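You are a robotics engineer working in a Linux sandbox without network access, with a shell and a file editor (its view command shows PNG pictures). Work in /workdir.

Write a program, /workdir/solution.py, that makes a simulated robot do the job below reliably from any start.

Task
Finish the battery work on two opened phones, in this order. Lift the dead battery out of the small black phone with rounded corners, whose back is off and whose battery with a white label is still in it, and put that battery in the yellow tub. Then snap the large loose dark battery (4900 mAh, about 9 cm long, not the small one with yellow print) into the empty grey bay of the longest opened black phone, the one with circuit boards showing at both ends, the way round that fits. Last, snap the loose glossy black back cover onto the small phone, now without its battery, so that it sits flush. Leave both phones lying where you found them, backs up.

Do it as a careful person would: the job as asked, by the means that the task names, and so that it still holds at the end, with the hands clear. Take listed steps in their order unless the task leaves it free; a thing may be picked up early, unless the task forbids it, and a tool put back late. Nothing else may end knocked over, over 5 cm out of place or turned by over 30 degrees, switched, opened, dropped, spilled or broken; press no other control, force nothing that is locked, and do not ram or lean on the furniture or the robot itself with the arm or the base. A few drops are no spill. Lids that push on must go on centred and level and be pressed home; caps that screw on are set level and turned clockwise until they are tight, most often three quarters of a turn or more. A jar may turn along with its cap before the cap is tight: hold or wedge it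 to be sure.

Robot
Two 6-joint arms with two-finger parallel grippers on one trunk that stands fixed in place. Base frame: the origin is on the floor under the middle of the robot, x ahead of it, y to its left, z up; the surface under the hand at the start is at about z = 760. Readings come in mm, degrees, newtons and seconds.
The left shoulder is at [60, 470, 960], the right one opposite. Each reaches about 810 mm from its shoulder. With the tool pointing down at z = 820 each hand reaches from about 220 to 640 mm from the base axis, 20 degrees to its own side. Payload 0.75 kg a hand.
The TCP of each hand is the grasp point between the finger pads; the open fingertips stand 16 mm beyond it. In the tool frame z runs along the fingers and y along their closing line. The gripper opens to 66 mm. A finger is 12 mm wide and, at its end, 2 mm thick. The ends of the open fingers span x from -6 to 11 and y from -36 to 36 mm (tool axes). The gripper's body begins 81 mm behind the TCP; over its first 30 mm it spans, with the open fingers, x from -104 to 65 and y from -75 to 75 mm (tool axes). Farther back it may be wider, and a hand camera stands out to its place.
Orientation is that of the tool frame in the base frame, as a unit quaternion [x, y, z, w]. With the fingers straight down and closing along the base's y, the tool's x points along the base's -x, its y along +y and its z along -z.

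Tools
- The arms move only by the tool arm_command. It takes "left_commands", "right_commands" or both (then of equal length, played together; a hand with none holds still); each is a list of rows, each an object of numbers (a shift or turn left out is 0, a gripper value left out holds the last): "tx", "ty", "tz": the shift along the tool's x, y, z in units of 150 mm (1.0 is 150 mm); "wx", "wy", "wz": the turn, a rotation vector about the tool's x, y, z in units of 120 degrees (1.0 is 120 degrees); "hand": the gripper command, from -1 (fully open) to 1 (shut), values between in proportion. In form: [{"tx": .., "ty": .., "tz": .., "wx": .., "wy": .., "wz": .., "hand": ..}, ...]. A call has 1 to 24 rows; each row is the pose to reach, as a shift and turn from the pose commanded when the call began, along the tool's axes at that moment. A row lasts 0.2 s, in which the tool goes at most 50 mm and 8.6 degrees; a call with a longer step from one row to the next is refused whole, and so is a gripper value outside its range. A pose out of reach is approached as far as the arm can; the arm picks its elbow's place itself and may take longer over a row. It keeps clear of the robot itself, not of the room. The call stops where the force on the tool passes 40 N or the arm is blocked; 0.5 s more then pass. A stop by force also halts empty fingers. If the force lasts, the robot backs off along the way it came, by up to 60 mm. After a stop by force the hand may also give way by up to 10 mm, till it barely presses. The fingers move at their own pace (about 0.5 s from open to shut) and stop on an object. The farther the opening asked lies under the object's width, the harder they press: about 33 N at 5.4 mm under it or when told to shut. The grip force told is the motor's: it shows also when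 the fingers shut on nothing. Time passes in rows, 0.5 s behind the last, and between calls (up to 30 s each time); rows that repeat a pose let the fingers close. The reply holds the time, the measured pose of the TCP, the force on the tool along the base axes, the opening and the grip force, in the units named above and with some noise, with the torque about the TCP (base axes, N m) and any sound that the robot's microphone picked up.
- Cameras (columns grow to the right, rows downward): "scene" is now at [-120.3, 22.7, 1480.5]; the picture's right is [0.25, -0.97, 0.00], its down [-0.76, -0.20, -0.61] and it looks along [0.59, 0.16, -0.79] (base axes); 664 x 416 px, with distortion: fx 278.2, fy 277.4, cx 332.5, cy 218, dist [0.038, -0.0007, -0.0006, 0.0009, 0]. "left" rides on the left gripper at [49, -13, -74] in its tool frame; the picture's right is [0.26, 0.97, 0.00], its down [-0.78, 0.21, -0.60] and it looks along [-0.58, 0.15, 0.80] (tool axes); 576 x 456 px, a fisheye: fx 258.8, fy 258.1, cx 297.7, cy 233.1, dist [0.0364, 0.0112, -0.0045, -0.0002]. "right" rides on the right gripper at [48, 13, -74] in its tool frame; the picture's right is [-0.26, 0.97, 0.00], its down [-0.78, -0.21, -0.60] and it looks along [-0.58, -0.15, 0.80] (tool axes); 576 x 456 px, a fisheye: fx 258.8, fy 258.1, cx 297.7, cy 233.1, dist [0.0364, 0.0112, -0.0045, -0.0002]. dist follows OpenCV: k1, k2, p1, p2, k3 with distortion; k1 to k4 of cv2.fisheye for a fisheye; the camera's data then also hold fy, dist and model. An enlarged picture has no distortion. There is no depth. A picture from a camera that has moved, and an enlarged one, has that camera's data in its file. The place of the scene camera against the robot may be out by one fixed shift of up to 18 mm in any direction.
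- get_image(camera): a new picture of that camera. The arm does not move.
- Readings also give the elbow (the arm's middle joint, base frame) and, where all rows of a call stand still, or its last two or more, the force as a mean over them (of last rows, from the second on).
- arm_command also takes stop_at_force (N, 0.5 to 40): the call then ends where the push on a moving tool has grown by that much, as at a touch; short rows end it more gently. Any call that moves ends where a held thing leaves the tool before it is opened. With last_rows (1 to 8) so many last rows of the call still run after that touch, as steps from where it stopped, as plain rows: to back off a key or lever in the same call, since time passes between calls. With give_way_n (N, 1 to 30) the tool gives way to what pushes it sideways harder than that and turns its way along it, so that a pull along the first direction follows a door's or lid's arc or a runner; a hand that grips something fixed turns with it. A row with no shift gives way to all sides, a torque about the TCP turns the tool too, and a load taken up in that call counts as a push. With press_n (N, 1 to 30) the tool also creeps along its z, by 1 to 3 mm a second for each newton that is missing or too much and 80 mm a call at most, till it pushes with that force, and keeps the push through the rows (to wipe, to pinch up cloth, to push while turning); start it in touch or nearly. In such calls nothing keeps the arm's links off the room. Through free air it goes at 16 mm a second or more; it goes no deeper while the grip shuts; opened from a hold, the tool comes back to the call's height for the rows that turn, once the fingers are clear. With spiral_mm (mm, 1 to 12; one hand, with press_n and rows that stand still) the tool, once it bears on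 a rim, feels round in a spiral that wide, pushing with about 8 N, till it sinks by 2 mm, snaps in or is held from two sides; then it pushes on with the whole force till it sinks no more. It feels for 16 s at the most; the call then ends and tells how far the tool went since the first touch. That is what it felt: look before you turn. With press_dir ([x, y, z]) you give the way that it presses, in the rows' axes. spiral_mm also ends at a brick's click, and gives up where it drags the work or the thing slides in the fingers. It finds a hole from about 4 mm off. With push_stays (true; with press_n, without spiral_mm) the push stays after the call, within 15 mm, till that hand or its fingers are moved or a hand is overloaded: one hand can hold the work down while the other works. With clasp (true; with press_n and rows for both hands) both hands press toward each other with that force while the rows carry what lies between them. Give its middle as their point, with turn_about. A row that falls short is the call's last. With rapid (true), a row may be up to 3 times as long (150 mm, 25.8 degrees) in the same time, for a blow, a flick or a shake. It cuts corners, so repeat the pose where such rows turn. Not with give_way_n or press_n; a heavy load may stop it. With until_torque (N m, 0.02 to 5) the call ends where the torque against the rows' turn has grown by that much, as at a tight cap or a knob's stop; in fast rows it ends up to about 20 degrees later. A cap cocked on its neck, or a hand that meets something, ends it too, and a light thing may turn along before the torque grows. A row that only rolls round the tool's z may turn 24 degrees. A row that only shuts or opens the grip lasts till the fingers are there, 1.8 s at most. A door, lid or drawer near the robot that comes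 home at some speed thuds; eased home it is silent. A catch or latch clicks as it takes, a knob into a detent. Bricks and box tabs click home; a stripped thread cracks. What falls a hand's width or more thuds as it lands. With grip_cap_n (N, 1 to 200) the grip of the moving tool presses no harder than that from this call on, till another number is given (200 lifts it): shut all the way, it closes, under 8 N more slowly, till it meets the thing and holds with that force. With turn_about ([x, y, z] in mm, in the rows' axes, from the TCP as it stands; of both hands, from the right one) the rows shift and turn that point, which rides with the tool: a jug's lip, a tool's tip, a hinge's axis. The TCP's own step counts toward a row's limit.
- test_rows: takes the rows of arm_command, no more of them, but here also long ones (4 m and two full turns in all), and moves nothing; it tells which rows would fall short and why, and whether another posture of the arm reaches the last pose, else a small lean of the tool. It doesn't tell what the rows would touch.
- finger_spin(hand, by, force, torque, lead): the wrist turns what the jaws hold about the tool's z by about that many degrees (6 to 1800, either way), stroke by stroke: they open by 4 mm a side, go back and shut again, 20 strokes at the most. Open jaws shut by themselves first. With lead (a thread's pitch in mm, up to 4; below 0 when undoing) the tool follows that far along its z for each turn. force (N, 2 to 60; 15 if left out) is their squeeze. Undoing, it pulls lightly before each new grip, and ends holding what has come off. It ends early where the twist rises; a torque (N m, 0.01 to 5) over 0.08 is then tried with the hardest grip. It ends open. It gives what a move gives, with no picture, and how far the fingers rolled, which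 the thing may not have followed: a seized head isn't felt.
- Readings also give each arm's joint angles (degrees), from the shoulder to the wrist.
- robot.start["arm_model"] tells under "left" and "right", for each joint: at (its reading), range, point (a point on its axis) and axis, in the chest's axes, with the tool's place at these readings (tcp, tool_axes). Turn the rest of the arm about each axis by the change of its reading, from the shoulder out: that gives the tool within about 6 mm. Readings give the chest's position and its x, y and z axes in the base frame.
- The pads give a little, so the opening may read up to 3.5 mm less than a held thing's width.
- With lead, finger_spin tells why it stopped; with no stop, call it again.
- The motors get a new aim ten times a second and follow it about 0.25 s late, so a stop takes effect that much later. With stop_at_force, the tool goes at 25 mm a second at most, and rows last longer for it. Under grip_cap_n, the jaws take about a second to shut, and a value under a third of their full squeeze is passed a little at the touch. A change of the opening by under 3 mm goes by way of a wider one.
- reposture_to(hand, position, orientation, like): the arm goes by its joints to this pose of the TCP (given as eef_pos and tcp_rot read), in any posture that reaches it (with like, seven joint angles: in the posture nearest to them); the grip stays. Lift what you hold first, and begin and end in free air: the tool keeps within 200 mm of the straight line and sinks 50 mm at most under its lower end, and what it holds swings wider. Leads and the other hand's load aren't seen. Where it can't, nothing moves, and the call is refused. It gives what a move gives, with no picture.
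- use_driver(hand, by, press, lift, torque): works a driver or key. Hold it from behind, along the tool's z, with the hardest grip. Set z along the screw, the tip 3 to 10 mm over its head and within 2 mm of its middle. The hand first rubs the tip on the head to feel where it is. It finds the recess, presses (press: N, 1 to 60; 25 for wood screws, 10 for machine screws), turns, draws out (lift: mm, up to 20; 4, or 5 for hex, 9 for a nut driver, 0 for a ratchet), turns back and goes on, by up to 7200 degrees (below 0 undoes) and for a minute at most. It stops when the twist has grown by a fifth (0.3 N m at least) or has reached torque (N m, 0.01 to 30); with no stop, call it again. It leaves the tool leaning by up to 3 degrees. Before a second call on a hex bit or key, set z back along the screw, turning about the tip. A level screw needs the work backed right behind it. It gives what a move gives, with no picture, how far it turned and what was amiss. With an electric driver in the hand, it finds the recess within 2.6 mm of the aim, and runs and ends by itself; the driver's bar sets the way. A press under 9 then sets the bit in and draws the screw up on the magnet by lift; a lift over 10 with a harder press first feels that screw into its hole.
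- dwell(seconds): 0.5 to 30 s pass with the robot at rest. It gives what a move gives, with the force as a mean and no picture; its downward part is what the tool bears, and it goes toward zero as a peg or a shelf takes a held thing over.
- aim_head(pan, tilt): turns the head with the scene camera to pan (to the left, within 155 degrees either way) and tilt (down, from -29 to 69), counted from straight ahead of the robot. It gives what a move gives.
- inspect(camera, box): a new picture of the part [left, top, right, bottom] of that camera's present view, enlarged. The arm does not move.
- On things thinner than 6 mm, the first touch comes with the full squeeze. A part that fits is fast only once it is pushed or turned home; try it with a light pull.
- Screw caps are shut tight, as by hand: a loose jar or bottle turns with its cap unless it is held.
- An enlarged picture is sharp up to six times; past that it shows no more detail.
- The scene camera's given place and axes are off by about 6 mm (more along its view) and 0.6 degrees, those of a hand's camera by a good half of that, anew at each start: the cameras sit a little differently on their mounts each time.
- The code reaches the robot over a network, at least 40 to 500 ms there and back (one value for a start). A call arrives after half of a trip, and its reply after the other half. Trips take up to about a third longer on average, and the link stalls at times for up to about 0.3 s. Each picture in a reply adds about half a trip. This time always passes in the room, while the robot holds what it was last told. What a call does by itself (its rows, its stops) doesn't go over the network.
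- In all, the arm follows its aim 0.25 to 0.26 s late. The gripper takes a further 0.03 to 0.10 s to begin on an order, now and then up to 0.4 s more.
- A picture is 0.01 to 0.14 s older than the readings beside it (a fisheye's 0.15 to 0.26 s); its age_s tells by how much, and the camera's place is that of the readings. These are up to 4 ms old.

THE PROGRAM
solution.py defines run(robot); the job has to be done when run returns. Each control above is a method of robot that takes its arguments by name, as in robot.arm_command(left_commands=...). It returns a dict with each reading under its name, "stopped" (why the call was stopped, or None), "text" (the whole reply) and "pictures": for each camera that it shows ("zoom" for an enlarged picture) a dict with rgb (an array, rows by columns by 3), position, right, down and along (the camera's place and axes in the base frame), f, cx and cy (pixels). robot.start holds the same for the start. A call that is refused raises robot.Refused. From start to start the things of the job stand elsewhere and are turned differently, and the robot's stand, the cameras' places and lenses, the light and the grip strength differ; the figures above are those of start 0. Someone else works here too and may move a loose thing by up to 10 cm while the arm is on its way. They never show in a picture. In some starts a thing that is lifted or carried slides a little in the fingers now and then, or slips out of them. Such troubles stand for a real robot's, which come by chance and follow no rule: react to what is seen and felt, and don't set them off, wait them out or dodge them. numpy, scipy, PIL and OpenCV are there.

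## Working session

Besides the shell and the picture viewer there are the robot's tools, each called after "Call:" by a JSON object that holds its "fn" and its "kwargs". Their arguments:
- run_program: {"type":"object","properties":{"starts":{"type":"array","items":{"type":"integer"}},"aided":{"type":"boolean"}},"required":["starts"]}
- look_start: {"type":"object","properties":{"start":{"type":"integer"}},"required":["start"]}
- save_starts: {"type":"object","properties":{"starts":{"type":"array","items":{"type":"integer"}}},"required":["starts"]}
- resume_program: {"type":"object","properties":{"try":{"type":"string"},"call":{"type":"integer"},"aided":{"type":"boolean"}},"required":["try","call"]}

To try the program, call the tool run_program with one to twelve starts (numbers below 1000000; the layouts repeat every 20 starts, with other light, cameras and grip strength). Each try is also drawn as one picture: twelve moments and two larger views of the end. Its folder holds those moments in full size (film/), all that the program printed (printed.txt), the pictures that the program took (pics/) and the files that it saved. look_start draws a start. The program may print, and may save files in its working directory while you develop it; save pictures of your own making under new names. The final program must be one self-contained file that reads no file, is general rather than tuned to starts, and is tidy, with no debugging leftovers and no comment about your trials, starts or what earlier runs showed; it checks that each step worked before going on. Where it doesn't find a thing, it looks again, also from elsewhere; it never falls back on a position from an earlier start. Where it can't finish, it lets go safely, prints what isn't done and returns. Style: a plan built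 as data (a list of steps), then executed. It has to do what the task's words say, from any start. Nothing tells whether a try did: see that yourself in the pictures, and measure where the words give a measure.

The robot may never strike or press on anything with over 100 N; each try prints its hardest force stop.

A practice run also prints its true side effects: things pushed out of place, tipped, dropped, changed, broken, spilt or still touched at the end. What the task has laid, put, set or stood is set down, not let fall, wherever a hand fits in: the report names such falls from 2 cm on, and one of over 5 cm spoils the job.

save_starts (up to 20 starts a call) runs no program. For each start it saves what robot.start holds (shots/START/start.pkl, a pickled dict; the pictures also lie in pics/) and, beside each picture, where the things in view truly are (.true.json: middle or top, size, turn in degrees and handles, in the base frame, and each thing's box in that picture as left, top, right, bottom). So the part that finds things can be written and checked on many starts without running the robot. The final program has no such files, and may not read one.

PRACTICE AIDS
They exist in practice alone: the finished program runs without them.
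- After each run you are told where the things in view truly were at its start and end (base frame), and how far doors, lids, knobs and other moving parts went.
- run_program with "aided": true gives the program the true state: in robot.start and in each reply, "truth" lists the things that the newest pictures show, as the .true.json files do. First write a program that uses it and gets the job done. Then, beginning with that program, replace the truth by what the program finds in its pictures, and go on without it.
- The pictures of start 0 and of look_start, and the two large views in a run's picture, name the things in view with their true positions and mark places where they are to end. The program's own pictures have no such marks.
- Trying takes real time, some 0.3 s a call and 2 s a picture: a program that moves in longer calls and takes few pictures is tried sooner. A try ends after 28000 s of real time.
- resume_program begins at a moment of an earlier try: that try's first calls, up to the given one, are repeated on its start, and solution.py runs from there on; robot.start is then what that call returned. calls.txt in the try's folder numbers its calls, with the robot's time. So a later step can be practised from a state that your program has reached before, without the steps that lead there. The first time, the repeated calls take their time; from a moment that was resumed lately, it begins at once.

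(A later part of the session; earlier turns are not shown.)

```bash
cd /workdir && cat src/g_steps.py
```

```text
# ---------------------------------------------------------------- handling

CARRY = 24          # how high things are carried over what they lay on or go onto


def grasps(thing):
    """The ways to grip a thing across its sides, as tip poses in its frame, each with its width and awkwardness."""
    for yaw, pitch, share in product((90, -90, 0, 180), range(-30, 31, 10), (0, -0.15, 0.15, -0.3, 0.3)):
        width, length = thing.size[:2] if yaw % 180 else thing.size[1::-1]
        if width < 63:
            at = flat(0, 0, 0, yaw) @ pose((share * length, 0, abs(pitch) / 12), (0, pitch, 0))
            yield at, width, abs(pitch) + 30 * abs(share) + width - thing.size[0]


def choose_grasp(cell, arms, job):
    """The hand, grasp and width that leave most room where the part lies and where it goes."""
    place, options = cell.places[job.part], []
    under = [thing for thing, at in cell.others(job.part) if at[2, 3] + thing.size[2] < place[2, 3] + 3.5]
    for grasp, width, cost in grasps(job.part):
        points, start = hand_points(min(width + 11, 66)), place @ grasp
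        cost += 5 * max(7 - cell.clearance(carry(start, points), job.part, *under), 0) + abs(yaw_of(start)) / 90
        for arm in arms:
            end = job.seat(cell) @ grasp
            if job.base is TUB:
                end, crowding = arm.leaning(pose(end[:3, 3], turn_of(start))), 0
            else:
                crowding = 5 * max(7 - cell.clearance(carry(end, points), job.part, job.base), 0)
            beyond = arm.stretch(end) > arm.REACH
            options.append((cost + crowding + 500 * beyond + arm.stretch(start) / 100, arm, grasp, width, end))
    for _, arm, grasp, width, end in sorted(options, key=lambda option: option[0]):
        if arm.reaches(place @ grasp) and (arm.stretch(end) > arm.REACH or arm.reaches(end)):
            return arm, grasp, width, arm.stretch(end) <= arm.REACH
    raise Trouble(f"the {job.part.name} is out of reach")


def pick(cell, job):
    """Grips the part and lifts it off. Gives the arm that holds it."""
    part, arms = job.part, cell.arms
    for height in (105, 26, 26, 26):
        arm, grasp, width, all_the_way = choose_grasp(cell, arms, job)
        arms = [arm]
        if abs(arm.opening - min(width + 11, 66)) > 1:
            arm.grip(width + 11)
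        cell.travel(arm, arm.leaning(raised(cell.places[part] @ grasp, height)))
        if cell.see(arm, part) and height < 100:
            break
    for allowed in (1.6, 1.6, 2, 2.5):
        arm.hover(raised(cell.places[part] @ grasp, part.size[2] + 5))
        arm.lower(cell.places[part] @ grasp)
        if not cell.see(arm, part):
            raise Trouble(f"the {part.name} has moved")
        if gap(arm.tip, cell.places[part] @ grasp)[2] < allowed:
            break
    else:
        raise Trouble(f"the fingers do not get down beside the {part.name}")
    arm.grip(0)
    if not -4 < arm.opening - width < 2:
        arm.grip(width + 11)
        raise Trouble(f"the fingers did not close on the {part.name}")
    hold = inv(arm.tip) @ cell.places[part]
    arm.load, arm.hold, arm.catch = part, pose((hold[0, 3], 0, hold[2, 3]), turn_of(inv(grasp))), None
    if part is DEAD_BATTERY and norm(gap(cell.places[part], cell.places[SMALL_PHONE] @ BATTERY_BED)) < 6:
        lever_out(cell, arm)
    else:
        arm.move(raised(arm.tip, CARRY))
    if not all_the_way:
        set_down(cell, arm, cell.middle)
        raise Trouble(f"the {part.name} is laid down for the other hand")
    return arm


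def lever_out(cell, arm):
    """Tips the gripped battery till the phone's head bears on the bench and the catch lets go, then lifts it."""
    start, bed = arm.tip, arm.tip @ arm.hold
    arm.move(bed @ pose((0, 0, 7), (-10, 0, 0)) @ inv(arm.hold), free=False)
    for force in (2, 4, 7):
        if arm.catch != "pop":
            arm.bear(force)
    arm.move(raised(start, 15))
    arm.move(bed @ pose((0, -30 * np.sign(arm.hold[0, 1]), CARRY)) @ inv(arm.hold))
    if not cell.locate(cell.look(arm), SMALL_PHONE, around(bed, 100)):
        arm.hover(raised(start, 8))
        arm.lower(start)
        release(cell, arm, bed)
        raise Trouble("the small phone came up with its battery")


def release(cell, arm, place):
    """Opens the fingers just enough; the load is expected to come to rest at `place`."""
    cell.places[arm.load], arm.load = place, None
    arm.grip(arm.opening + 7)


def lowered(arm, goal, z):
    """The pose under `goal` at which the hand or its load first touches a floor at this height."""
    points = np.vstack([hand_points(arm.opening), arm.load.corners(arm.hold)])
    return raised(goal, z - carry(goal, points)[:, 2].min())


def set_down(cell, arm, near):
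    """Lays a hand's load on the free part of the bench that is nearest to `near`."""
    yaw, bulk = yaw_of(arm.tip @ arm.hold), cell.bulk(arm)
    spots = [flat(near[0, 3] + x, near[1, 3] + y, TABLE_Z, yaw) for x, y in product(range(-160, 161, 20), repeat=2)
             if near[0, 3] + x > min(cell.middle[0, 3], near[0, 3]) - 25]

    def cost(spot):
        return norm(gap(spot, near)[:2]) + 20 * max(12 - cell.clearance(carry(spot @ inv(arm.hold), bulk)), 0)

    for spot in sorted(spots, key=cost):
        goal = spot @ inv(arm.hold)
        if arm.reaches(goal, spare=3):
            cell.travel(arm, raised(goal, CARRY + 5))
            arm.move(lowered(arm, goal, TABLE_Z + 10))
            arm.lower(lowered(arm, goal, TABLE_Z))
            return release(cell, arm, spot)
    raise Trouble(f"there is no room to lay the {arm.load.name} down")


def clear_hands(cell):
    """Lays down what a hand still holds, notes where a load was lost, and parks both hands."""
    for arm in cell.arms:
        if arm.load:
            arm.grip(0)
            if arm.opening < 3:
                last = arm.tip @ arm.hold
                cell.places[arm.load], arm.load = flat(*last[:2, 3], TABLE_Z, yaw_of(last)), None
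            else:
                set_down(cell, arm, cell.places[arm.load])
        cell.park(arm)


def pose_in_tub(cell, arm):
    """The tip pose that rests the load on the tub's floor with the hand farthest from its walls."""
    tub, options = cell.places[TUB], []
    bulk = np.vstack([hand_points(arm.opening + 7), arm.load.corners(arm.hold)])
    for yaw in range(0, 360, 15):
        centred = lowered(arm, arm.leaning(tub @ flat(0, 0, 80, yaw) @ inv(arm.hold)), TABLE_Z + 2)
        if arm.reaches(centred):
            sweep = abs(arm.solve(centred, arm.angles)[5] - arm.angles[5])
            for x, y in product(range(-18, 19, 3), repeat=2):
                goal = pose((x, y, 0)) @ centred
                room = TUB.distance(tub, carry(goal, bulk), inside=True)
                options.append((goal, room - sweep / 50 - max(arm.stretch(raised(goal, 80)) - arm.REACH, 0) / 5))
    if not options:
        raise Trouble("the tub is out of reach")
    return best_of(options)[0]


def vantage(cell, arm, view, base, goal):
    """A pose near `goal` from which the hand's camera sees most of `base` past the load."""
    points, bulk, options = carry(cell.places[base], base.edges[:, :3]), cell.bulk(arm), []
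    for distance, angle in product((30, 50, 70), range(0, 360, 30)):
        spot = pose(carry(flat(0, 0, CARRY, angle), np.array([distance, 0, 0]))) @ goal
        camera = view.posed(spot @ arm.mount)
        share = camera.shows(camera.project(points)).mean()
        crowding = max(15 - cell.clearance(carry(spot, bulk), base), 0) + max(arm.stretch(spot) - arm.REACH, 0)
        options.append((spot, min(share, 0.6) - (distance + spot[0, 3]) / 1000 - crowding / 20))
    return next((spot for spot, _ in ranked(options) if arm.reaches(spot, spare=3)), raised(goal, CARRY))


def lay_on_seat(cell, arm, job):
    """Brings the held part down on its seat, again if it lands off the middle, and lets go."""
    def goal():
        seat = job.seat(cell)
        return raised(seat, TABLE_Z + job.base.size[2] - seat[2, 3]) @ inv(arm.hold)

    view = cell.look(arm)
    for _ in range(3):
        cell.travel(arm, vantage(cell, arm, view, job.base, goal()))
        if cell.see(arm, job.base):
            break
    cell.travel(arm, raised(goal(), 16))
    cell.locate(cell.look(arm), job.base)
    drift = np.zeros(3)
    for allowed in (1, 1.2, 1.5, 2, 3):
        arm.hover(pose((0, 0, 6) - drift) @ goal())
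        arm.lower(pose(-drift) @ goal())
        cell.locate(cell.look(arm), job.base)
        miss = gap(arm.tip @ arm.hold, job.seat(cell))
        if arm.catch == "snap" or max(norm(miss[:2]), abs(miss[5])) < allowed:
            release(cell, arm, job.seat(cell))
            return arm.move(raised(arm.tip, 22))
        drift[:2] += 0.3 * miss[:2].clip(-2, 2)
    raise Trouble(f"the {job.part.name} does not come down on its seat")


def press_home(cell, arm, job):
    """Presses a part home with the shut fingertips, sliding it onto its seat first if it lies a little off.

    Tells if it is fast: heard to snap, or flush after the hardest press.
    """
    part, pressed = job.part, False
    overshoot = 3 if job.offset[2] < job.base.size[2] else 0.5      # the walls of a bay stop the part
    for left in reversed(range(6)):
        cell.see(arm, part)
        miss = job.miss(cell)
        centred = norm(miss[:2]) < 1.5 and miss[2] > -1.6
        if pressed and (arm.catch == "snap" or centred and miss[2] > -0.5):
            return True
        if not left or arm.catch != "snap" and (norm(miss[:2]) > 12 or abs(miss[5]) > 2.5):
            return False
        top = pose(carry(cell.places[part], np.array([0, 0, part.size[2]])), turn_of(arm.tip))
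        arm.grip(0)
        arm.move(raised(top, 8))
        arm.lower(top)
        pressed = centred or arm.catch == "snap"
        if pressed:
            for force in (6, 14, 24):
                arm.bear(force)
                if arm.catch == "snap":
                    break
        else:
            arm.move(pose((*(miss[:2] + unit(miss[:2]) * overshoot), -4)) @ arm.tip, free=False)
        arm.move(raised(top, 26))
        arm.grip(66)


# ---------------------------------------------------------------- the steps

@dataclass
class Job:
    """A part and its seat in or on a base."""
    part: Thing
    base: Thing
    offset: tuple

    def seat(self, cell):
        return cell.places[self.base] @ pose(self.offset)

    def miss(self, cell):
        return gap(self.seat(cell), cell.places[self.part])


def get_ready(cell, _):
    cell.turn_head()
    for arm in cell.arms:
        cell.calibrate_hand(arm)


def put_in_tub(cell, job):
    cell.find(job.part, TUB, SMALL_PHONE)
    if cell.in_tub(cell.places[job.part]):
        above = flat(*cell.places[TUB][:2, 3], TABLE_Z + 110, 0)
        arm = min(cell.arms, key=lambda arm: arm.stretch(above))
        arm.move(arm.leaning(above))
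    else:
        arm = pick(cell, job)
        for _ in range(3):
            cell.travel(arm, raised(pose_in_tub(cell, arm), 76))
            if cell.see(arm, TUB):
                break
        goal = pose_in_tub(cell, arm)
        for height in (70, 14):
            arm.move(raised(goal, height))
        arm.lower(goal)
        last = arm.tip @ arm.hold
        release(cell, arm, flat(*last[:2, 3], TABLE_Z + 2, yaw_of(last)))
        arm.move(raised(goal, 90))
    cell.see(arm, job.part)
    if not cell.in_tub(cell.places[job.part]):
        raise Trouble(f"the {job.part.name} is not in the tub")
    cell.things.remove(job.part)


def snap_in(cell, job):
    cell.find(job.part, job.base)
    seated = False
    if norm(job.miss(cell)) < 16:
        arm, grasp = choose_grasp(cell, cell.arms, job)[:2]
        arm.grip(66)
        cell.travel(arm, raised(cell.places[job.part] @ grasp, 105))
        cell.see(arm, job.part)
        cell.travel(arm, raised(cell.places[job.part] @ grasp, 28))
        seated = press_home(cell, arm, job)
    if not seated:
        arm = pick(cell, job)
        lay_on_seat(cell, arm, job)
        if not press_home(cell, arm, job):
            raise Trouble(f"the {job.part.name} did not snap in")
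    arm.catch = None
    cell.things.remove(job.part)


def make_plan():
    return [
        ("get both hands and their cameras ready", get_ready, None),
        ("lift the dead battery out and put it in the tub", put_in_tub, Job(DEAD_BATTERY, TUB, (0, 0, 2))),
        ("snap the large battery into the long phone", snap_in, Job(NEW_BATTERY, LONG_PHONE, (-2, -11, 3))),
        ("snap the back cover onto the small phone", snap_in, Job(COVER, SMALL_PHONE, (0, 0, 4.2))),
    ]


def succeeds(cell, action, *arguments):
    try:
        action(cell, *arguments)
        return True
    except (Trouble, cell.robot.Refused, np.linalg.LinAlgError, cv2.error) as trouble:
        print(f"Trouble: {trouble}")
        return False


def run(robot):
    cell, plan = Cell(robot), make_plan()
    for number, (text, action, job) in enumerate(plan):
        for _ in range(ATTEMPTS):
            done = succeeds(cell, action, job)
            clear = any(succeeds(cell, clear_hands) for _ in range(4))
            if done or not clear:
                break
        if not done:
            print("Not done: " + "; ".join(step[0] for step in plan[number:]))
            return
        print(f"Done: {text}")
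```

```bash
cd /workdir && cat dev.py dev_solution.py rep.py ed.py build.sh mont.py; ls runs/036_start5
```

```text
"""Development harness: logging proxy, checkpoints, overlays."""
import sys,pickle,os,time
import core
from core import *
np.set_printoptions(precision=2,suppress=True,linewidth=220)
NAMES={SMALL_PHONE:'black smartphone',DEAD_BATTERY:'old phone battery',TUB:'yellow dead cell tub',LONG_PHONE:'opened smartphone',NEW_BATTERY:'large phone battery',COVER:'black back cover'}
BY={t.name:t for t in NAMES}
class Proxy:
    def __init__(s,robot,n=0):
        s._r=robot;s.start=robot.start;s.Refused=robot.Refused;s.n=n;s.truth={};s.views=[];s.t=0;s.last=None
    def __getattr__(s,k):
        f=getattr(s._r,k)
        def g(**kw):
            r=f(**kw);s.n+=1;s.t=r.get('time_s',s.t);s.last=r
            for t in r.get('truth') or []:s.truth[t['name']]=t
            if r.get('stopped'):print('   STOP',s.n,r['stopped'],{k:r[k] for k in r if k.endswith(('width','finger_force','contact_force'))})
            for l in r['text'].split('\n'):
                if any(w in l.lower() for w in('sound','click','thud','heard','snap')):print('   SOUND',s.n,l,repr(r.get('heard')))
            return r
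        return g
    def tr(s,*things):
        for th in things:
            t=s.truth.get(NAMES[th]);t and print('   TRUE',th.name,t and {k:t[k] for k in t if k in('centre','yaw','tilt','foot_top_z')})
class P(pickle.Pickler):
    def persistent_id(s,o):
        if isinstance(o,Proxy):return 'robot'
        if isinstance(o,Thing):return o.name
def save(w,name):
    P(open(name+'.pkl','wb')).dump((w,w.robot.n));print('CHECKPOINT',name,'call',w.robot.n)
def load(path,robot=None):
    class U(pickle.Unpickler):
        def persistent_load(s,i):return robot if i=='robot' else BY[i]
    w,n=U(open(path,'rb')).load()
    if robot:robot.n=n
    return w
def six(m):return np.r_[m[:3,3],Rotation.from_matrix(m[:3,:3]@flat(0,0,0,-yaw_of(m))[:3,:3]).as_rotvec(degrees=True)[:2],yaw_of(m)]
def overlay(view,items,name=None):
    im=(255*(view.rgb[:,:,::-1].clip(0,255)/255)**.8).astype(np.uint8).copy()
    cv2.drawContours(im,cv2.findContours(view.open,cv2.RETR_LIST,cv2.CHAIN_APPROX_SIMPLE)[0],-1,(255,120,0),1)
    for edges,at in items:
        p,_,miss,w,seen=match_edges(view,edges,at,3)
        for u,m,ww,s in zip(view.project(p),miss,w,seen):
            if s:cv2.circle(im,tuple(np.round(u*16).astype(int)),14,(0,255,0) if abs(m)<.9 and ww>.5 else(0,0,255),-1,cv2.LINE_AA,4)
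    if name:cv2.imwrite(name,im)
    return im
def begin(robot):
    sys.stdout=open('out.txt','w',1);os.makedirs('ov',exist_ok=True)
    return Proxy(robot)
def wrap(cls,name):
    old=getattr(cls,name)
    def deco(f):
        setattr(cls,name,lambda *a,**k:f(old,*a,**k))
    return deco
def F(arm):return arm.robot.last[arm.side+'_contact_force'] if arm.side+'_contact_force' in arm.robot.last else ''
@wrap(Arm,'move')
def _(old,s,goal,*a,**k):
    old(s,goal,*a,**k);print(f'  {s.robot.n} t{s.robot.t} move',s.side,six(goal).round(1),'miss',gap(s.tip,goal).round(1),'F',F(s),'w',s.opening,k or '')
@wrap(Arm,'nudge')
def _(old,s,goal):
    old(s,goal);print(f'    {s.robot.n} nudge miss',gap(s.tip,goal).round(1),'F',F(s))
@wrap(Arm,'bear')
def _(old,s,f):
    old(s,f);print(f'  {s.robot.n} bear',f,six(s.tip),'F',F(s))
@wrap(Arm,'grip')
def _(old,s,f):
    old(s,f);print(f'  {s.robot.n} grip',s.side,f,s.opening)
@wrap(Bench,'align')
def _(old,s,v):
    r=old(s,v);Bench.area=r[1];return r
@wrap(Cell,'look')
def _(old,s,arm):
    e=arm.error.copy();t=time.process_time();v=old(s,arm)
    print(f'  {s.robot.n} look',arm.side,'tip',six(arm.tip).round(1),'derr',(arm.error-e).round(1),'area',Bench.area,'cpu %.1f'%(time.process_time()-t),'WEAK'*int(Bench.area<1500));return v
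def record(r,view,thing,at,kind):
    if RECORD:r.views.append(dict(n=r.n,kind=kind,thing=thing.name,at=at,pose=view.pose,f=view.f,centre=view.centre,open=cv2.imencode('.png',view.open)[1],rgb=cv2.imencode('.png',view.rgb.clip(0,255).round().astype(np.uint8))[1]))
def unrecord(d):
    v=View.__new__(View);v.pose=v.told=d['pose'];v.f=d['f'];v.centre=d['centre'];v.open=cv2.imdecode(d['open'],0);v.rgb=cv2.imdecode(d['rgb'],1).astype(np.float32);return v
RECORD=True
_mh=Cell.measure_hold
def mh(view,arm):
    at=arm.hold
    try:
        at=_mh(view,arm);return at
    finally:
        print('     hold',arm.load.name,six(at),'score %.2f'%agreement(view,arm.load.edges,at));overlay(view,[(arm.load.edges,at)],f'ov/{arm.robot.n:03d}_hold.jpg');record(arm.robot,view,arm.load,at,'hold')
Cell.measure_hold=staticmethod(mh)
@wrap(Cell,'resting')
def _(old,s,view,thing,g):
    r=old(s,view,thing,g);s.tried.append((view,*r));return r
@wrap(Cell,'locate')
def _(old,s,view,thing,*a,**k):
    s.tried=[];g=s.places.get(thing);t=time.process_time();ok=old(s,view,thing,*a,**k);scene=view.rgb.shape[1]>800
    if s.tried:
        v,at,sc=max(s.tried,key=lambda x:x[2])
        print('     locate','S' if scene else 'H',thing.name,'ok' if ok else 'NOT FOUND',six(at).round(1),'d','' if g is None else gap(at,g)[[0,1,2,5]].round(1),'scores',[round(float(x[2]),2) for x in s.tried],'seen %.2f'%match_edges(v,thing.edges,at,3)[4].mean(),'cpu %.1f'%(time.process_time()-t))
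        if not scene:overlay(v,[(thing.edges,at)],f'ov/{s.robot.n:03d}_{thing.name.split()[0]}.jpg');record(s.robot,v,thing,at,'ok' if ok else 'no')
    s.tried=[];return ok
@wrap(Cell,'panorama')
def _(old,s):
    Cell.pan=old(s);return Cell.pan
@wrap(Cell,'survey')
def _(old,s):
    try:old(s)
    finally:overlay(Cell.pan,[(t.edges,a) for t,a in s.places.items()],f'ov/{s.robot.n:03d}_pan.jpg');print('  head',s.head_error)
def step(name):
    @wrap(core,name)
    def _(old,cell,*a,**k):
        print('>>',name,'call',cell.robot.n)
        if name in('put_in_tub','snap_in','lay_on_seat'):P(open(f'cp{cell.robot.n}.pkl','wb')).dump(((cell,*a),cell.robot.n))
        try:return old(cell,*a,**k)
        finally:
            for x in a:
                if isinstance(x,Job):cell.robot.tr(x.part,x.base)
for n in('pick','lever_out','set_down','lay_on_seat','put_in_tub','snap_in'):step(n)
@wrap(core,'release')
def _(old,cell,arm,place):
    print('  release at',six(inv(place)@arm.tip@arm.hold));return old(cell,arm,place)
@wrap(core,'choose_grasp')
def _(old,*a):
    t=time.process_time();r=old(*a);print('  grasp',r[0].side,six(r[1]),r[2:],'cpu %.1f'%(time.process_time()-t));return r
def main(robot,f=core.run):
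    Cell.tried=[]
    robot=begin(robot)
    try:f(robot)
    except BaseException:
        import traceback;traceback.print_exc(file=sys.stdout);raise
    finally:pickle.dump(robot.views,open('views.pkl','wb'));print('END calls',robot.n,'cpu',time.process_time())
import sys; sys.path.insert(0,'/workdir')
import dev
def run(robot):
    dev.main(robot)
"""Short report of dev runs."""
import sys,re,glob
for n in sys.argv[1:]:
  for d in sorted(glob.glob(f'runs/{n}*_start*')):
    L=open(d+'/out.txt').read().splitlines();o=[]
    for l in L:
        l=re.sub(' +',' ',l.strip())
        if l.startswith(('Trouble','Not done','Traceback','END')) or 'Error' in l:o.append(l[:110])
        elif l.startswith('Done'):o.append('DONE')
        elif l.startswith('SOUND'):o.append(l.split()[1]+l.split()[-1])
        elif l.startswith('STOP'):o.append('STOP'+l.split()[1])
        elif l.startswith('>> set_down'):o.append('set_down')
        elif 'WEAK' in l:o.append('WEAK'+l.split()[0])
        elif l.startswith('grasp') and not re.search(r'\[ ?0\. 0\. 0\. 0\. 0\. -?90\.\]',l):o.append(l[:l.index(']')+1])
        elif l.startswith('locate'):
            sc=max(eval(re.search(r'scores (\[.*?\])',l)[1]));seen=float(re.search(r'seen (\S+)',l)[1]);nm=' '.join(l.split()[1:3])
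            m=re.search(r' d \[(.*?)\]',l);dd=[float(x) for x in m[1].split()] if m else [0]
            if 'NOT FOUND' in l:
                if seen>.3:o.append(f'NF {nm} {sc}/{seen}')
            elif max(map(abs,dd))>4.7:o.append(f'MOVED {nm} {dd} {sc}')
            elif sc<.68 and seen>.4:o.append(f'low {nm} {sc}')
        elif l.startswith('hold') and float(l.split()[-1])<.68:o.append('lowhold '+l.split()[1]+l.split()[-1])
    print(d[5:],' | '.join(o))
def sub(p,*pairs):
    s=open(p).read()
    for a,b in zip(pairs[::2],pairs[1::2]):
        if isinstance(a,tuple):
            assert s.count(a[0])==1,(a,s.count(a[0]))
            i=s.index(a[0]);j=s.index(a[1],i+1) if a[1] else len(s);s=s[:i]+b+s[j:];continue
        assert s.count(a)==1,(a,s.count(a))
        s=s.replace(a,b)
    open(p,'w').write(s)
cd /workdir; cat src/*.py > core.py
import sys,cv2,numpy as np
def mont(ims,cols,out,w=None,labels=None):
    if w: ims=[cv2.resize(i,(w,int(i.shape[0]*w/i.shape[1])),interpolation=cv2.INTER_AREA if w<i.shape[1] else cv2.INTER_CUBIC) for i in ims]
    H=max(i.shape[0] for i in ims);W=max(i.shape[1] for i in ims)
    rows=-(-len(ims)//cols); o=np.zeros((rows*H,cols*W,3),np.uint8)
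    for k,i in enumerate(ims):
        if i.ndim==2: i=np.dstack([i]*3)
        o[k//cols*H:k//cols*H+i.shape[0],k%cols*W:k%cols*W+i.shape[1]]=i
        if labels: cv2.putText(o,str(labels[k]),(k%cols*W+3,k//cols*H+14),0,0.45,(0,255,255),1)
    cv2.imwrite(out,o)
if __name__=='__main__':
    out,cols,w=sys.argv[1],int(sys.argv[2]),int(sys.argv[3])
    mont([cv2.imread(f) for f in sys.argv[4:]],cols,out,w or None,[f.split('/')[-1][:-4] for f in sys.argv[4:]])
calls.txt
cp110.pkl
cp139.pkl
cp172.pkl
cp209.pkl
cp227.pkl
cp258.pkl
cp276.pkl
cp307.pkl
cp322.pkl
cp339.pkl
cp350.pkl
cp366.pkl
cp376.pkl
cp386.pkl
cp396.pkl
cp43.pkl
cp7.pkl
cp77.pkl
film
film.png
out.txt
ov
pics
printed.txt
solution.py
views.pkl
```

```bash
cd /workdir && python3 rep.py 036; grep -h "TRUE back cover" runs/036_start*/out.txt; sed -n 1,75p runs/036_start5/out.txt | cut -c1-200
```

```text
036_start0 DONE | 25'pop' | DONE | 76'snap' | DONE | 109'snap' | NF H small 0.58/0.54 | DONE | END calls 122 cpu 25.122303987
036_start1 DONE | grasp left [-0. -8.25 0. 0. 0. 90. ] | grasp left [ 6.3 -0. 0.83 -0. -10. 180. ] | 28'pop' | DONE | STOP61 | Trouble: stopped in row 13 (right hand): the held thing left the tool; the commanded pose is now the measured  | MOVED S large [-6.5, 0.0, 3.9, -3.8] 0.98 | MOVED H large [105.9, -27.9, -1.3, -114.4] 0.61 | Trouble: the large battery has moved | MOVED S large [-105.7, 27.8, 0.9, 114.3] 0.97 | 117'snap' | DONE | 171'snap' | MOVED H small [108.1, 92.1, 0.0, 94.1] 0.67 | NF H back 0.57/1.0 | Trouble: the back cover does not show where it was | NF S small 0.5/0.69 | MOVED S back [4.8, 0.7, -5.2, -0.3] 0.78 | NF H back 0.55/1.0 | Trouble: the back cover does not show where it was | NF S small 0.51/0.69 | low H back 0.67 | low H back 0.59 | MOVED H back [85.7, 26.9, 5.2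, 178.3] 0.61 | Trouble: the back cover has moved | NF S small 0.5/0.69 | MOVED S back [-86.0, -27.7, -5.2, -178.4] 0.78 | NF H back 0.57/1.0 | Trouble: the back cover does not show where it was | NF S small 0.47/1.0 | low H back 0.61 | MOVED H back [85.7, 27.0, 5.2, 178.3] 0.62 | Trouble: the back cover has moved | NF S small 0.49/0.69 | MOVED S back [-86.1, -27.7, -5.2, -178.4] 0.78 | NF H back 0.57/1.0 | Trouble: the back cover does not show where it was | NF S small 0.51/0.69 | NF H back 0.57/1.0 | Trouble: the back cover does not show where it was | NF S small 0.51/0.69 | NF H back 0.57/1.0 | Trouble: the back cover does not show where it was | Not done: snap the back cover onto the small phone | END calls 276 cpu 81.210375364
036_start2 DONE | 24'pop' | DONE | 73'snap' | DONE | 107'snap' | MOVED H small [108.2, 85.1, 0.0, 94.4] 0.62 | low H back 0.62 | DONE | END calls 121 cpu 22.299628393
036_start3 DONE | grasp left [ -0. 8.25 0. 0. 0. -90. ] | 26'pop' | DONE | STOP61 | Trouble: stopped in row 1 (right hand): the held thing left the tool; the commanded pose is now the measured o | MOVED S large [-7.9, 5.9, 4.9, -0.1] 0.98 | NF H large 0.56/0.63 | Trouble: the large battery does not show where it was | low H large 0.64 | 122'snap' | DONE | 166'snap' | DONE | END calls 172 cpu 31.967922621
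036_start4 DONE | 24'pop' | DONE | 73'snap' | DONE | 115'snap' | NF H small 0.43/0.74 | DONE | END calls 121 cpu 22.332383128
036_start5 DONE | grasp right [ 0. 0. 2.5 30. 0. -90. ] | grasp right [ 0. 0. 1.67 0. 20. 0. ] | 29'pop' | NF H small 0.46/0.42 | Trouble: the small phone came up with its battery | grasp right [ 0. 0. 1.67 0. 20. 0. ] | grasp right [ 0. 0. 1.67 0. 20. 0. ] | 67'snap' | 68'pop' | 74'snap' | Trouble: the small phone came up with its battery | MOVED S small [6.0, 1.8, 0.0, -0.4] 0.98 | grasp right [ 0. 0. 1.67 0. 20. 0. ] | grasp right [ 0. 0. 1.67 0. 20. 0. ] | NF H small 0.56/0.34 | Trouble: the small phone came up with its battery | grasp right [ 0. 0. 1.67 0. 20. 0. ] | grasp right [ 0. 0. 1.67 0. 20. 0. ] | 130'pop' | Trouble: the small phone came up with its battery | grasp right [ 0. 0. 1.67 0. 20. 0. ] | grasp right [ 0. 0. 1.67 0. 20. 0. ] | 162'snap' | 163'pop' | 169'snap' | Trouble: the small phone came up with its battery | grasp right [ 0. 0. 1.67 0. 20. 0. ] | grasp right [ 0. 0. 1.67 0. 20. 0. ] | 192'pop' | DONE | 252'snap' | DONE | low H back 0.67 | MOVED H small [96.3, 89.4, 0.0, 93.5] 0.67 | MOVED H back [1.9, 1.6, -5.2, -2.5] 0.59 | Trouble: the back cover did not snap in | NF S small 0.48/1.0 | MOVED H back [87.4, 28.4, 5.2, -177.8] 0.59 | grasp left [ -0. 36.6 0. 0. 0. -90. ] | NF H small 0.49/0.61 | NF H back 0.5/0.85 | Trouble: the back cover does not show where it was | NF S small 0.45/1.0 | MOVED S back [-85.3, -29.7, -5.2, 179.5] 0.69 | low H back 0.59 | lowhold back0.51 | Trouble: the small phone does not show where it was | set_down | NF S small 0.47/1.0 | MOVED S back [7.8, 1.7, 0.0, 0.9] 0.83 | NF H small 0.38/0.64 | MOVED H small [46.4, 157.6, 0.0, -93.9] 0.6 | NF H back 0.54/1.0 | Trouble: the back cover does not show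 where it was | NF S small 0.48/1.0 | NF H back 0.55/1.0 | Trouble: the back cover does not show where it was | NF S small 0.43/1.0 | NF H back 0.57/1.0 | Trouble: the back cover does not show where it was | NF S small 0.47/1.0 | NF H back 0.55/1.0 | Trouble: the back cover does not show where it was | NF S small 0.44/1.0 | NF H back 0.54/1.0 | Trouble: the back cover does not show where it was | Not done: snap the back cover onto the small phone | END calls 406 cpu 96.900318201
   TRUE back cover {'centre': [319.0, 171.0, 789.0], 'yaw': 0.0, 'tilt': 0, 'foot_top_z': [785.0, 792.0]}
   TRUE back cover {'centre': [459.0, 150.0, 767.0], 'yaw': -91.0, 'tilt': 0, 'foot_top_z': [764.0, 770.0]}
   TRUE back cover {'centre': [459.0, 150.0, 767.0], 'yaw': -91.0, 'tilt': 0, 'foot_top_z': [764.0, 770.0]}
   TRUE back cover {'centre': [268.0, 119.0, 790.0], 'yaw': 0.0, 'tilt': 0, 'foot_top_z': [786.0, 793.0]}
   TRUE back cover {'centre': [412.0, 96.0, 768.0], 'yaw': -90.0, 'tilt': 0, 'foot_top_z': [765.0, 771.0]}
   TRUE back cover {'centre': [412.0, 96.0, 768.0], 'yaw': -90.0, 'tilt': 0, 'foot_top_z': [765.0, 771.0]}
   TRUE back cover {'centre': [412.0, 96.0, 768.0], 'yaw': -90.0, 'tilt': 0, 'foot_top_z': [765.0, 771.0]}
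   TRUE back cover {'centre': [412.0, 96.0, 768.0], 'yaw': -90.0, 'tilt': 0, 'foot_top_z': [765.0, 771.0]}
   TRUE back cover {'centre': [412.0, 96.0, 768.0], 'yaw': -90.0, 'tilt': 0, 'foot_top_z': [765.0, 771.0]}
   TRUE back cover {'centre': [412.0, 96.0, 768.0], 'yaw': -90.0, 'tilt': 0, 'foot_top_z': [765.0, 771.0]}
   TRUE back cover {'centre': [412.0, 96.0, 768.0], 'yaw': -90.0, 'tilt': 0, 'foot_top_z': [765.0, 771.0]}
   TRUE back cover {'centre': [412.0, 96.0, 768.0], 'yaw': -90.0, 'tilt': 0, 'foot_top_z': [765.0, 771.0]}
   TRUE back cover {'centre': [412.0, 96.0, 768.0], 'yaw': -90.0, 'tilt': 0, 'foot_top_z': [765.0, 771.0]}
   TRUE back cover {'centre': [412.0, 96.0, 768.0], 'yaw': -90.0, 'tilt': 0, 'foot_top_z': [765.0, 771.0]}
   TRUE back cover {'centre': [412.0, 96.0, 768.0], 'yaw': -90.0, 'tilt': 0, 'foot_top_z': [765.0, 771.0]}
   TRUE back cover {'centre': [412.0, 96.0, 768.0], 'yaw': -90.0, 'tilt': 0, 'foot_top_z': [765.0, 771.0]}
   TRUE back cover {'centre': [412.0, 96.0, 768.0], 'yaw': -90.0, 'tilt': 0, 'foot_top_z': [765.0, 771.0]}
   TRUE back cover {'centre': [412.0, 96.0, 768.0], 'yaw': -90.0, 'tilt': 0, 'foot_top_z': [765.0, 771.0]}
   TRUE back cover {'centre': [412.0, 96.0, 768.0], 'yaw': -90.0, 'tilt': 0, 'foot_top_z': [765.0, 771.0]}
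   TRUE back cover {'centre': [412.0, 96.0, 768.0], 'yaw': -90.0, 'tilt': 0, 'foot_top_z': [765.0, 771.0]}
   TRUE back cover {'centre': [272.0, 170.0, 789.0], 'yaw': 0.0, 'tilt': 0, 'foot_top_z': [785.0, 792.0]}
   TRUE back cover {'centre': [412.0, 149.0, 767.0], 'yaw': -90.0, 'tilt': 0, 'foot_top_z': [764.0, 770.0]}
   TRUE back cover {'centre': [412.0, 148.0, 767.0], 'yaw': -90.0, 'tilt': 0, 'foot_top_z': [764.0, 770.0]}
   TRUE back cover {'centre': [320.0, 170.0, 788.0], 'yaw': 0.0, 'tilt': 0, 'foot_top_z': [785.0, 791.0]}
   TRUE back cover {'centre': [459.0, 149.0, 768.0], 'yaw': -91.0, 'tilt': 0, 'foot_top_z': [765.0, 771.0]}
   TRUE back cover {'centre': [459.0, 149.0, 768.0], 'yaw': -91.0, 'tilt': 0, 'foot_top_z': [765.0, 771.0]}
   TRUE back cover {'centre': [268.0, 169.0, 789.0], 'yaw': 0.0, 'tilt': 0, 'foot_top_z': [785.0, 792.0]}
   TRUE back cover {'centre': [411.0, 154.0, 768.0], 'yaw': -93.0, 'tilt': 0, 'foot_top_z': [765.0, 771.0]}
   TRUE back cover {'centre': [411.0, 154.0, 768.0], 'yaw': -93.0, 'tilt': 0, 'foot_top_z': [765.0, 771.0]}
   TRUE back cover {'centre': [270.0, 71.0, 786.0], 'yaw': 0.0, 'tilt': 0, 'foot_top_z': [783.0, 789.0]}
   TRUE back cover {'centre': [423.0, 55.0, 768.0], 'yaw': -90.0, 'tilt': 0, 'foot_top_z': [765.0, 771.0]}
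   TRUE back cover {'centre': [423.0, 54.0, 767.0], 'yaw': -90.0, 'tilt': 5, 'foot_top_z': [760.0, 774.0]}
   TRUE back cover {'centre': [423.0, 54.0, 767.0], 'yaw': -90.0, 'tilt': 5, 'foot_top_z': [760.0, 774.0]}
   TRUE back cover {'centre': [423.0, 54.0, 767.0], 'yaw': -90.0, 'tilt': 5, 'foot_top_z': [760.0, 774.0]}
   TRUE back cover {'centre': [423.0, 56.0, 793.0], 'yaw': -90.0, 'tilt': 0, 'foot_top_z': [790.0, 797.0]}
   TRUE back cover {'centre': [478.0, 166.0, 796.0], 'yaw': 5.0, 'tilt': 2, 'foot_top_z': [791.0, 802.0]}
   TRUE back cover {'centre': [478.0, 166.0, 796.0], 'yaw': 5.0, 'tilt': 2, 'foot_top_z': [791.0, 802.0]}
   TRUE back cover {'centre': [427.0, 59.0, 768.0], 'yaw': 5.0, 'tilt': 0, 'foot_top_z': [765.0, 771.0]}
   TRUE back cover {'centre': [427.0, 59.0, 768.0], 'yaw': 5.0, 'tilt': 0, 'foot_top_z': [765.0, 771.0]}
   TRUE back cover {'centre': [427.0, 59.0, 768.0], 'yaw': 5.0, 'tilt': 0, 'foot_top_z': [765.0, 771.0]}
   TRUE back cover {'centre': [427.0, 59.0, 768.0], 'yaw': 5.0, 'tilt': 0, 'foot_top_z': [765.0, 771.0]}
   TRUE back cover {'centre': [427.0, 59.0, 768.0], 'yaw': 5.0, 'tilt': 0, 'foot_top_z': [765.0, 771.0]}
   TRUE back cover {'centre': [427.0, 59.0, 768.0], 'yaw': 5.0, 'tilt': 0, 'foot_top_z': [765.0, 771.0]}
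   TRUE back cover {'centre': [427.0, 59.0, 768.0], 'yaw': 5.0, 'tilt': 0, 'foot_top_z': [765.0, 771.0]}
   TRUE back cover {'centre': [427.0, 59.0, 768.0], 'yaw': 5.0, 'tilt': 0, 'foot_top_z': [765.0, 771.0]}
   TRUE back cover {'centre': [427.0, 59.0, 768.0], 'yaw': 5.0, 'tilt': 0, 'foot_top_z': [765.0, 771.0]}
   TRUE back cover {'centre': [427.0, 59.0, 768.0], 'yaw': 5.0, 'tilt': 0, 'foot_top_z': [765.0, 771.0]}
  2 grip left 40 40.0
  3 t6.7 move left [ 330.  390. 1040.    0.  -21.    0.] miss [ 0.1  0.6  4.9 -0.3  0.2  0.1] F [4.8, -1.1, 3.1] w 40.0 
  5 grip right 40 40.0
  6 t11.6 move right [ 330. -390. 1040.    0.  -21.    0.] miss [-0.8  0.4  2.5  0.2 -0.1 -0.1] F [2.1, -0.5, 0.0] w 40.0 
Done: get both hands and their cameras ready
>> put_in_tub call 7
     locate S yellow tub ok [373.1 -95.9 760.   -0.    0.   90.2] d [-0.  0. -0.  0.] scores [0.87] seen 1.00 cpu 0.1
     locate S dead battery ok [400.   43.8 765.2  -0.    0.  -89.8] d  scores [0.56, 0.94] seen 1.00 cpu 2.2
     locate S long phone ok [ 402.  -343.   760.    -0.    -0.    95.4] d [0. 0. 0. 0.] scores [0.8] seen 1.00 cpu 0.1
     locate S small phone ok [412.6  44.  760.   -0.    0.  -90. ] d [-0. -0. -0. -0.] scores [1.0] seen 0.63 cpu 0.1
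     locate S large battery ok [ 263.7 -256.1  760.    -0.    -0.     0.2] d [ 0. -0.  0. -0.] scores [1.0] seen 1.00 cpu 0.1
     locate S back cover ok [272.4  63.7 760.   -0.    0.    0.2] d  scores [0.88] seen 1.00 cpu 1.0
  head [ 0.    0.    0.81 -0.09 -0.23 -0.  ]
>> pick call 14
  grasp right [  0.    0.    2.5  30.    0.  -90. ] (42, np.True_) cpu 0.4
  15 grip right 53 53.0
  17 t35.0 move right [ 400.    43.8  872.7    0.1  -30.  -179.8] miss [ -1.5  -3.8 -13.3  -1.5   0.7  -0. ] F [3.4, 9.7, 1.8] w 53.0 
  18 look right tip [404.1  26.9 856.7  -2.3 -27.5 176.8] derr [  5.6 -13.1  -2.7   0.9   1.8  -3.8] area 42297 cpu 0.3 
     locate H small phone ok [412.7  43.9 760.   -0.    0.  -89.9] d [ 0.1 -0.1 -0.   0.1] scores [1.0] seen 0.66 cpu 0.1
     locate H dead battery ok [400.7  43.8 764.2   0.    0.  -89.9] d [ 0.7 -0.  -1.  -0.1] scores [0.94] seen 1.00 cpu 0.1
  grasp right [ 0.    0.    1.67  0.   20.    0.  ] (55, np.True_) cpu 0.1
  19 grip right 66 66.0
  22 t51.5 move right [400.7  43.8 791.9  20.    0.  -89.9] miss [ 1.5 -0.7 -1.1 -0.1 -0.2 -0.2] F [2.3, 2.6, 0.2] w 66.0 
  23 look right tip [401.   47.5 794.5  19.2   0.9 -89.9] derr [-1.3  4.4  3.7 -0.8  1.   0.4] area 17406 cpu 0.1 
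     locate H small phone ok [412.5  43.9 760.   -0.   -0.  -89.8] d [-0.2  0.   0.   0.1] scores [1.0] seen 0.43 cpu 0.0
     locate H dead battery ok [400.7  43.9 765.2   0.   -0.  -89.8] d [-0.   0.2  1.   0.1] scores [0.96] seen 1.00 cpu 0.1
  24 t54.0 move right [400.7  43.9 776.1  20.    0.1 -89.8] miss [ 0.9  0.5 -0.3  0.1 -0.1  0.2] F [6.3, 8.6, -0.8] w 66.0 
    25 nudge miss [ 0.6  0.5 -0.5  0.2  0.1 -0. ] F [7.7, 11.1, 0.3]
  26 t57.6 move right [400.7  43.9 765.4  20.    0.1 -89.8] miss [-1.4  0.2  3.1 -0.   0.1  0.1] F [-12.9, -16.4, 2.5] w 66.0 {'free': False}
  27 t59.5 move right [400.7  43.9 764.9  20.    0.1 -89.8] miss [ 0.7  1.3  2.   0.  -0.2  0.2] F [-5.7, -6.5, 0.6] w 66.0 {'free': False}
  28 look right tip [401.8  45.2 766.5  20.1   0.1 -89.8] derr [ 0.4 -0.  -0.4  0.   0.2 -0.1] area 10280 cpu 0.1 
     locate H small phone ok [412.5  44.  760.    0.   -0.  -89.9] d [ 0.  0. -0. -0.] scores [0.97] seen 0.40 cpu 0.1
     locate H dead battery ok [400.8  43.9 764.2   0.   -0.  -89.9] d [ 0.1  0.  -1.  -0.1] scores [0.93] seen 0.99 cpu 0.1
   SOUND 29 heard: pop 'pop'
  29 grip right 0 53.8
>> lever_out call 29
  30 t63.2 move right [403.1  45.1 774.   20.5   9.5 -93.6] miss [ 0.4  0.2  0.6 -0.2  0.1  0. ] F [2.1, 4.3, 0.5] w 53.8 {'free': False}
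  31 bear 2 [402.63  43.33 772.96  19.94   9.92 -93.5 ] F [-16.1, -18.9, -1.1]
  32 bear 4 [402.6   42.79 769.95  19.84   9.97 -93.5 ] F [13.8, 17.6, -0.4]
  33 bear 7 [402.65  42.86 769.89  20.14  10.12 -93.46] F [12.1, 15.1, 1.4]
  34 t71.3 move right [402.6  45.1 782.   20.3   0.2 -90. ] miss [-1.  -3.4 -7.3 -0.6  0.4  0.2] F [-2.2, -3.4, -3.3] w 53.8 
  35 t73.5 move right [402.7  45.  791.   20.3   0.2 -90. ] miss [-1.5  0.4 -1.7 -0.   0.1 -0. ] F [11.0, 15.6, -2.2] w 53.8 
     hold dead battery [  2.01  -0.17  -2.38   0.04 -19.93  -0.16] score 0.95
  36 look right tip [400.5  45.3 789.6  20.4   0.2 -90. ] derr [-0.6 -0.1  0.3  0.1 -0.2  0. ] area 15220 cpu 0.2 
     locate H small phone NOT FOUND [494.4  92.8 760.    0.   -0.    0.1] d [81.9 48.8  0.  90. ] scores [0.33, 0.46, 0.46] seen 0.42 cpu 0.4
  37 t76.4 move right [402.6  45.1 775.   20.3   0.2 -90. ] miss [-0.2  0.1  2.8 -0.2 -0.  -0. ] F [-3.6, -4.1, -1.1] w 53.8 
    38 nudge miss [ 0.2 -1.1  0.4 -0.4  0.3 -0.4] F [-6.6, -10.4, -2.6]
    39 nudge miss [ 0.5  0.5  2.2  0.1 -0.1  0.3] F [0.6, 1.7, -0.7]
  40 t81.3 move right [402.6  45.1 765.5  20.3   0.2 -90. ] miss [ 0.1  1.6  1.6  0.4 -0.2  0. ] F [11.2, 16.0, -0.8] w 53.8 {'free': False}
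  release at [-1.73 -0.11 -0.    0.23  0.49 -0.13]
  41 grip right 60.8 60.8
   TRUE dead battery {'centre': [400.0, 52.0, 766.0], 'yaw': -90.0, 'tilt': 0, 'foot_top_z': [764.0, 768.0]}
   TRUE yellow tub {'centre': [370.0, -90.0, 790.0], 'yaw': -90.0, 'tilt': 0, 'foot_top_z': [760.0, 820.0]}
   TRUE dead battery {'centre': [400.0, 52.0, 766.0], 'yaw': -90.0, 'tilt': 0, 'foot_top_z': [764.0, 768.0]}
   TRUE yellow tub {'centre': [370.0, -90.0, 790.0], 'yaw': -90.0, 'tilt': 0, 'foot_top_z': [760.0, 820.0]}
Trouble: the small phone came up with its battery
  42 t85.2 move right [402.5  46.5 855.   20.7   0.1 -89.9] miss [ 0.8  0.2 -0.9 -0.2  0.2 -0.1] F [-2.0, -3.6, -2.2] w 60.8 
  43 t90.6 move right [ 330. -390. 1040.    0.  -21.    0.] miss [-1.  -0.2  9.7  1.1 -1.6 -0.1] F [-0.4, -2.3, 4.2] w 60.8 
>> put_in_tub call 43
     locate S yellow tub ok [373.1 -95.9 760.   -0.    0.   90.2] d [ 0.  0. -0. -0.] scores [0.87] seen 1.00 cpu 0.1
     locate S dead battery ok [402.3  45.6 765.2   0.    0.  -90.2] d [-0.3  1.7  1.  -0.2] scores [0.92] seen 1.00 cpu 0.1
     locate S long phone ok [ 402.  -343.   760.     0.    -0.    95.4] d [-0.  0. -0.  0.] scores [0.8] seen 1.00 cpu 0.1
     locate S small phone ok [410.9  43.3 760.   -0.   -0.  -90.3] d [-1.6 -0.6  0.  -0.5] scores [0.99] seen 0.71 cpu 0.1
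     locate S large battery ok [ 263.7 -256.1  760.    -0.    -0.     0.2] d [-0. -0.  0. -0.] scores [1.0] seen 1.00 cpu 0.1
     locate S back cover ok [272.4  63.7 760.   -0.    0.    0.2] d [-0. -0.  0.  0.] scores [0.87] seen 1.00 cpu 0.1
  head [ 0.    0.    0.81 -0.09 -0.23 -0.  ]
>> pick call 50
  grasp right [ 0.    0.    1.67  0.   20.    0.  ] (55, np.True_) cpu 0.5
  51 grip right 66 65.8
  52 t99.7 move right [402.3  45.6 871.9  20.   -0.1 -90.2] miss [ -7.4   0.2 -18.4  -1.3   1.5   0.1] F [4.4, 6.8, -1.5] w 65.8 
  53 look right tip [394.6  45.8 853.4  18.5   1.5 -90.3] derr [-0.3 -0.  -0.  -0.2 -0.   0.3] area 32988 cpu 0.2 
     locate H small phone ok [410.9  43.3 760.   -0.   -0.  -90.4] d [-0.1 -0.1 -0.  -0.1] scores [1.0] seen 0.52 cpu 0.1
     locate H dead battery ok [402.9  45.7 764.2   0.   -0.  -90.2] d [ 0.6  0.  -1.  -0. ] scores [0.93] seen 1.00 cpu 0.1
  grasp right [ 0.    0.    1.67  0.   20.    0.  ] (55, np.True_) cpu 0.1
  54 t102.8 move right [402.9  45.7 791.9  20.   -0.1 -90.2] miss [ 0.4 -0.7  0.7 -0.  -0.3 -0. ] F [-5.3, -8.2, -1.6] w 65.8 
```

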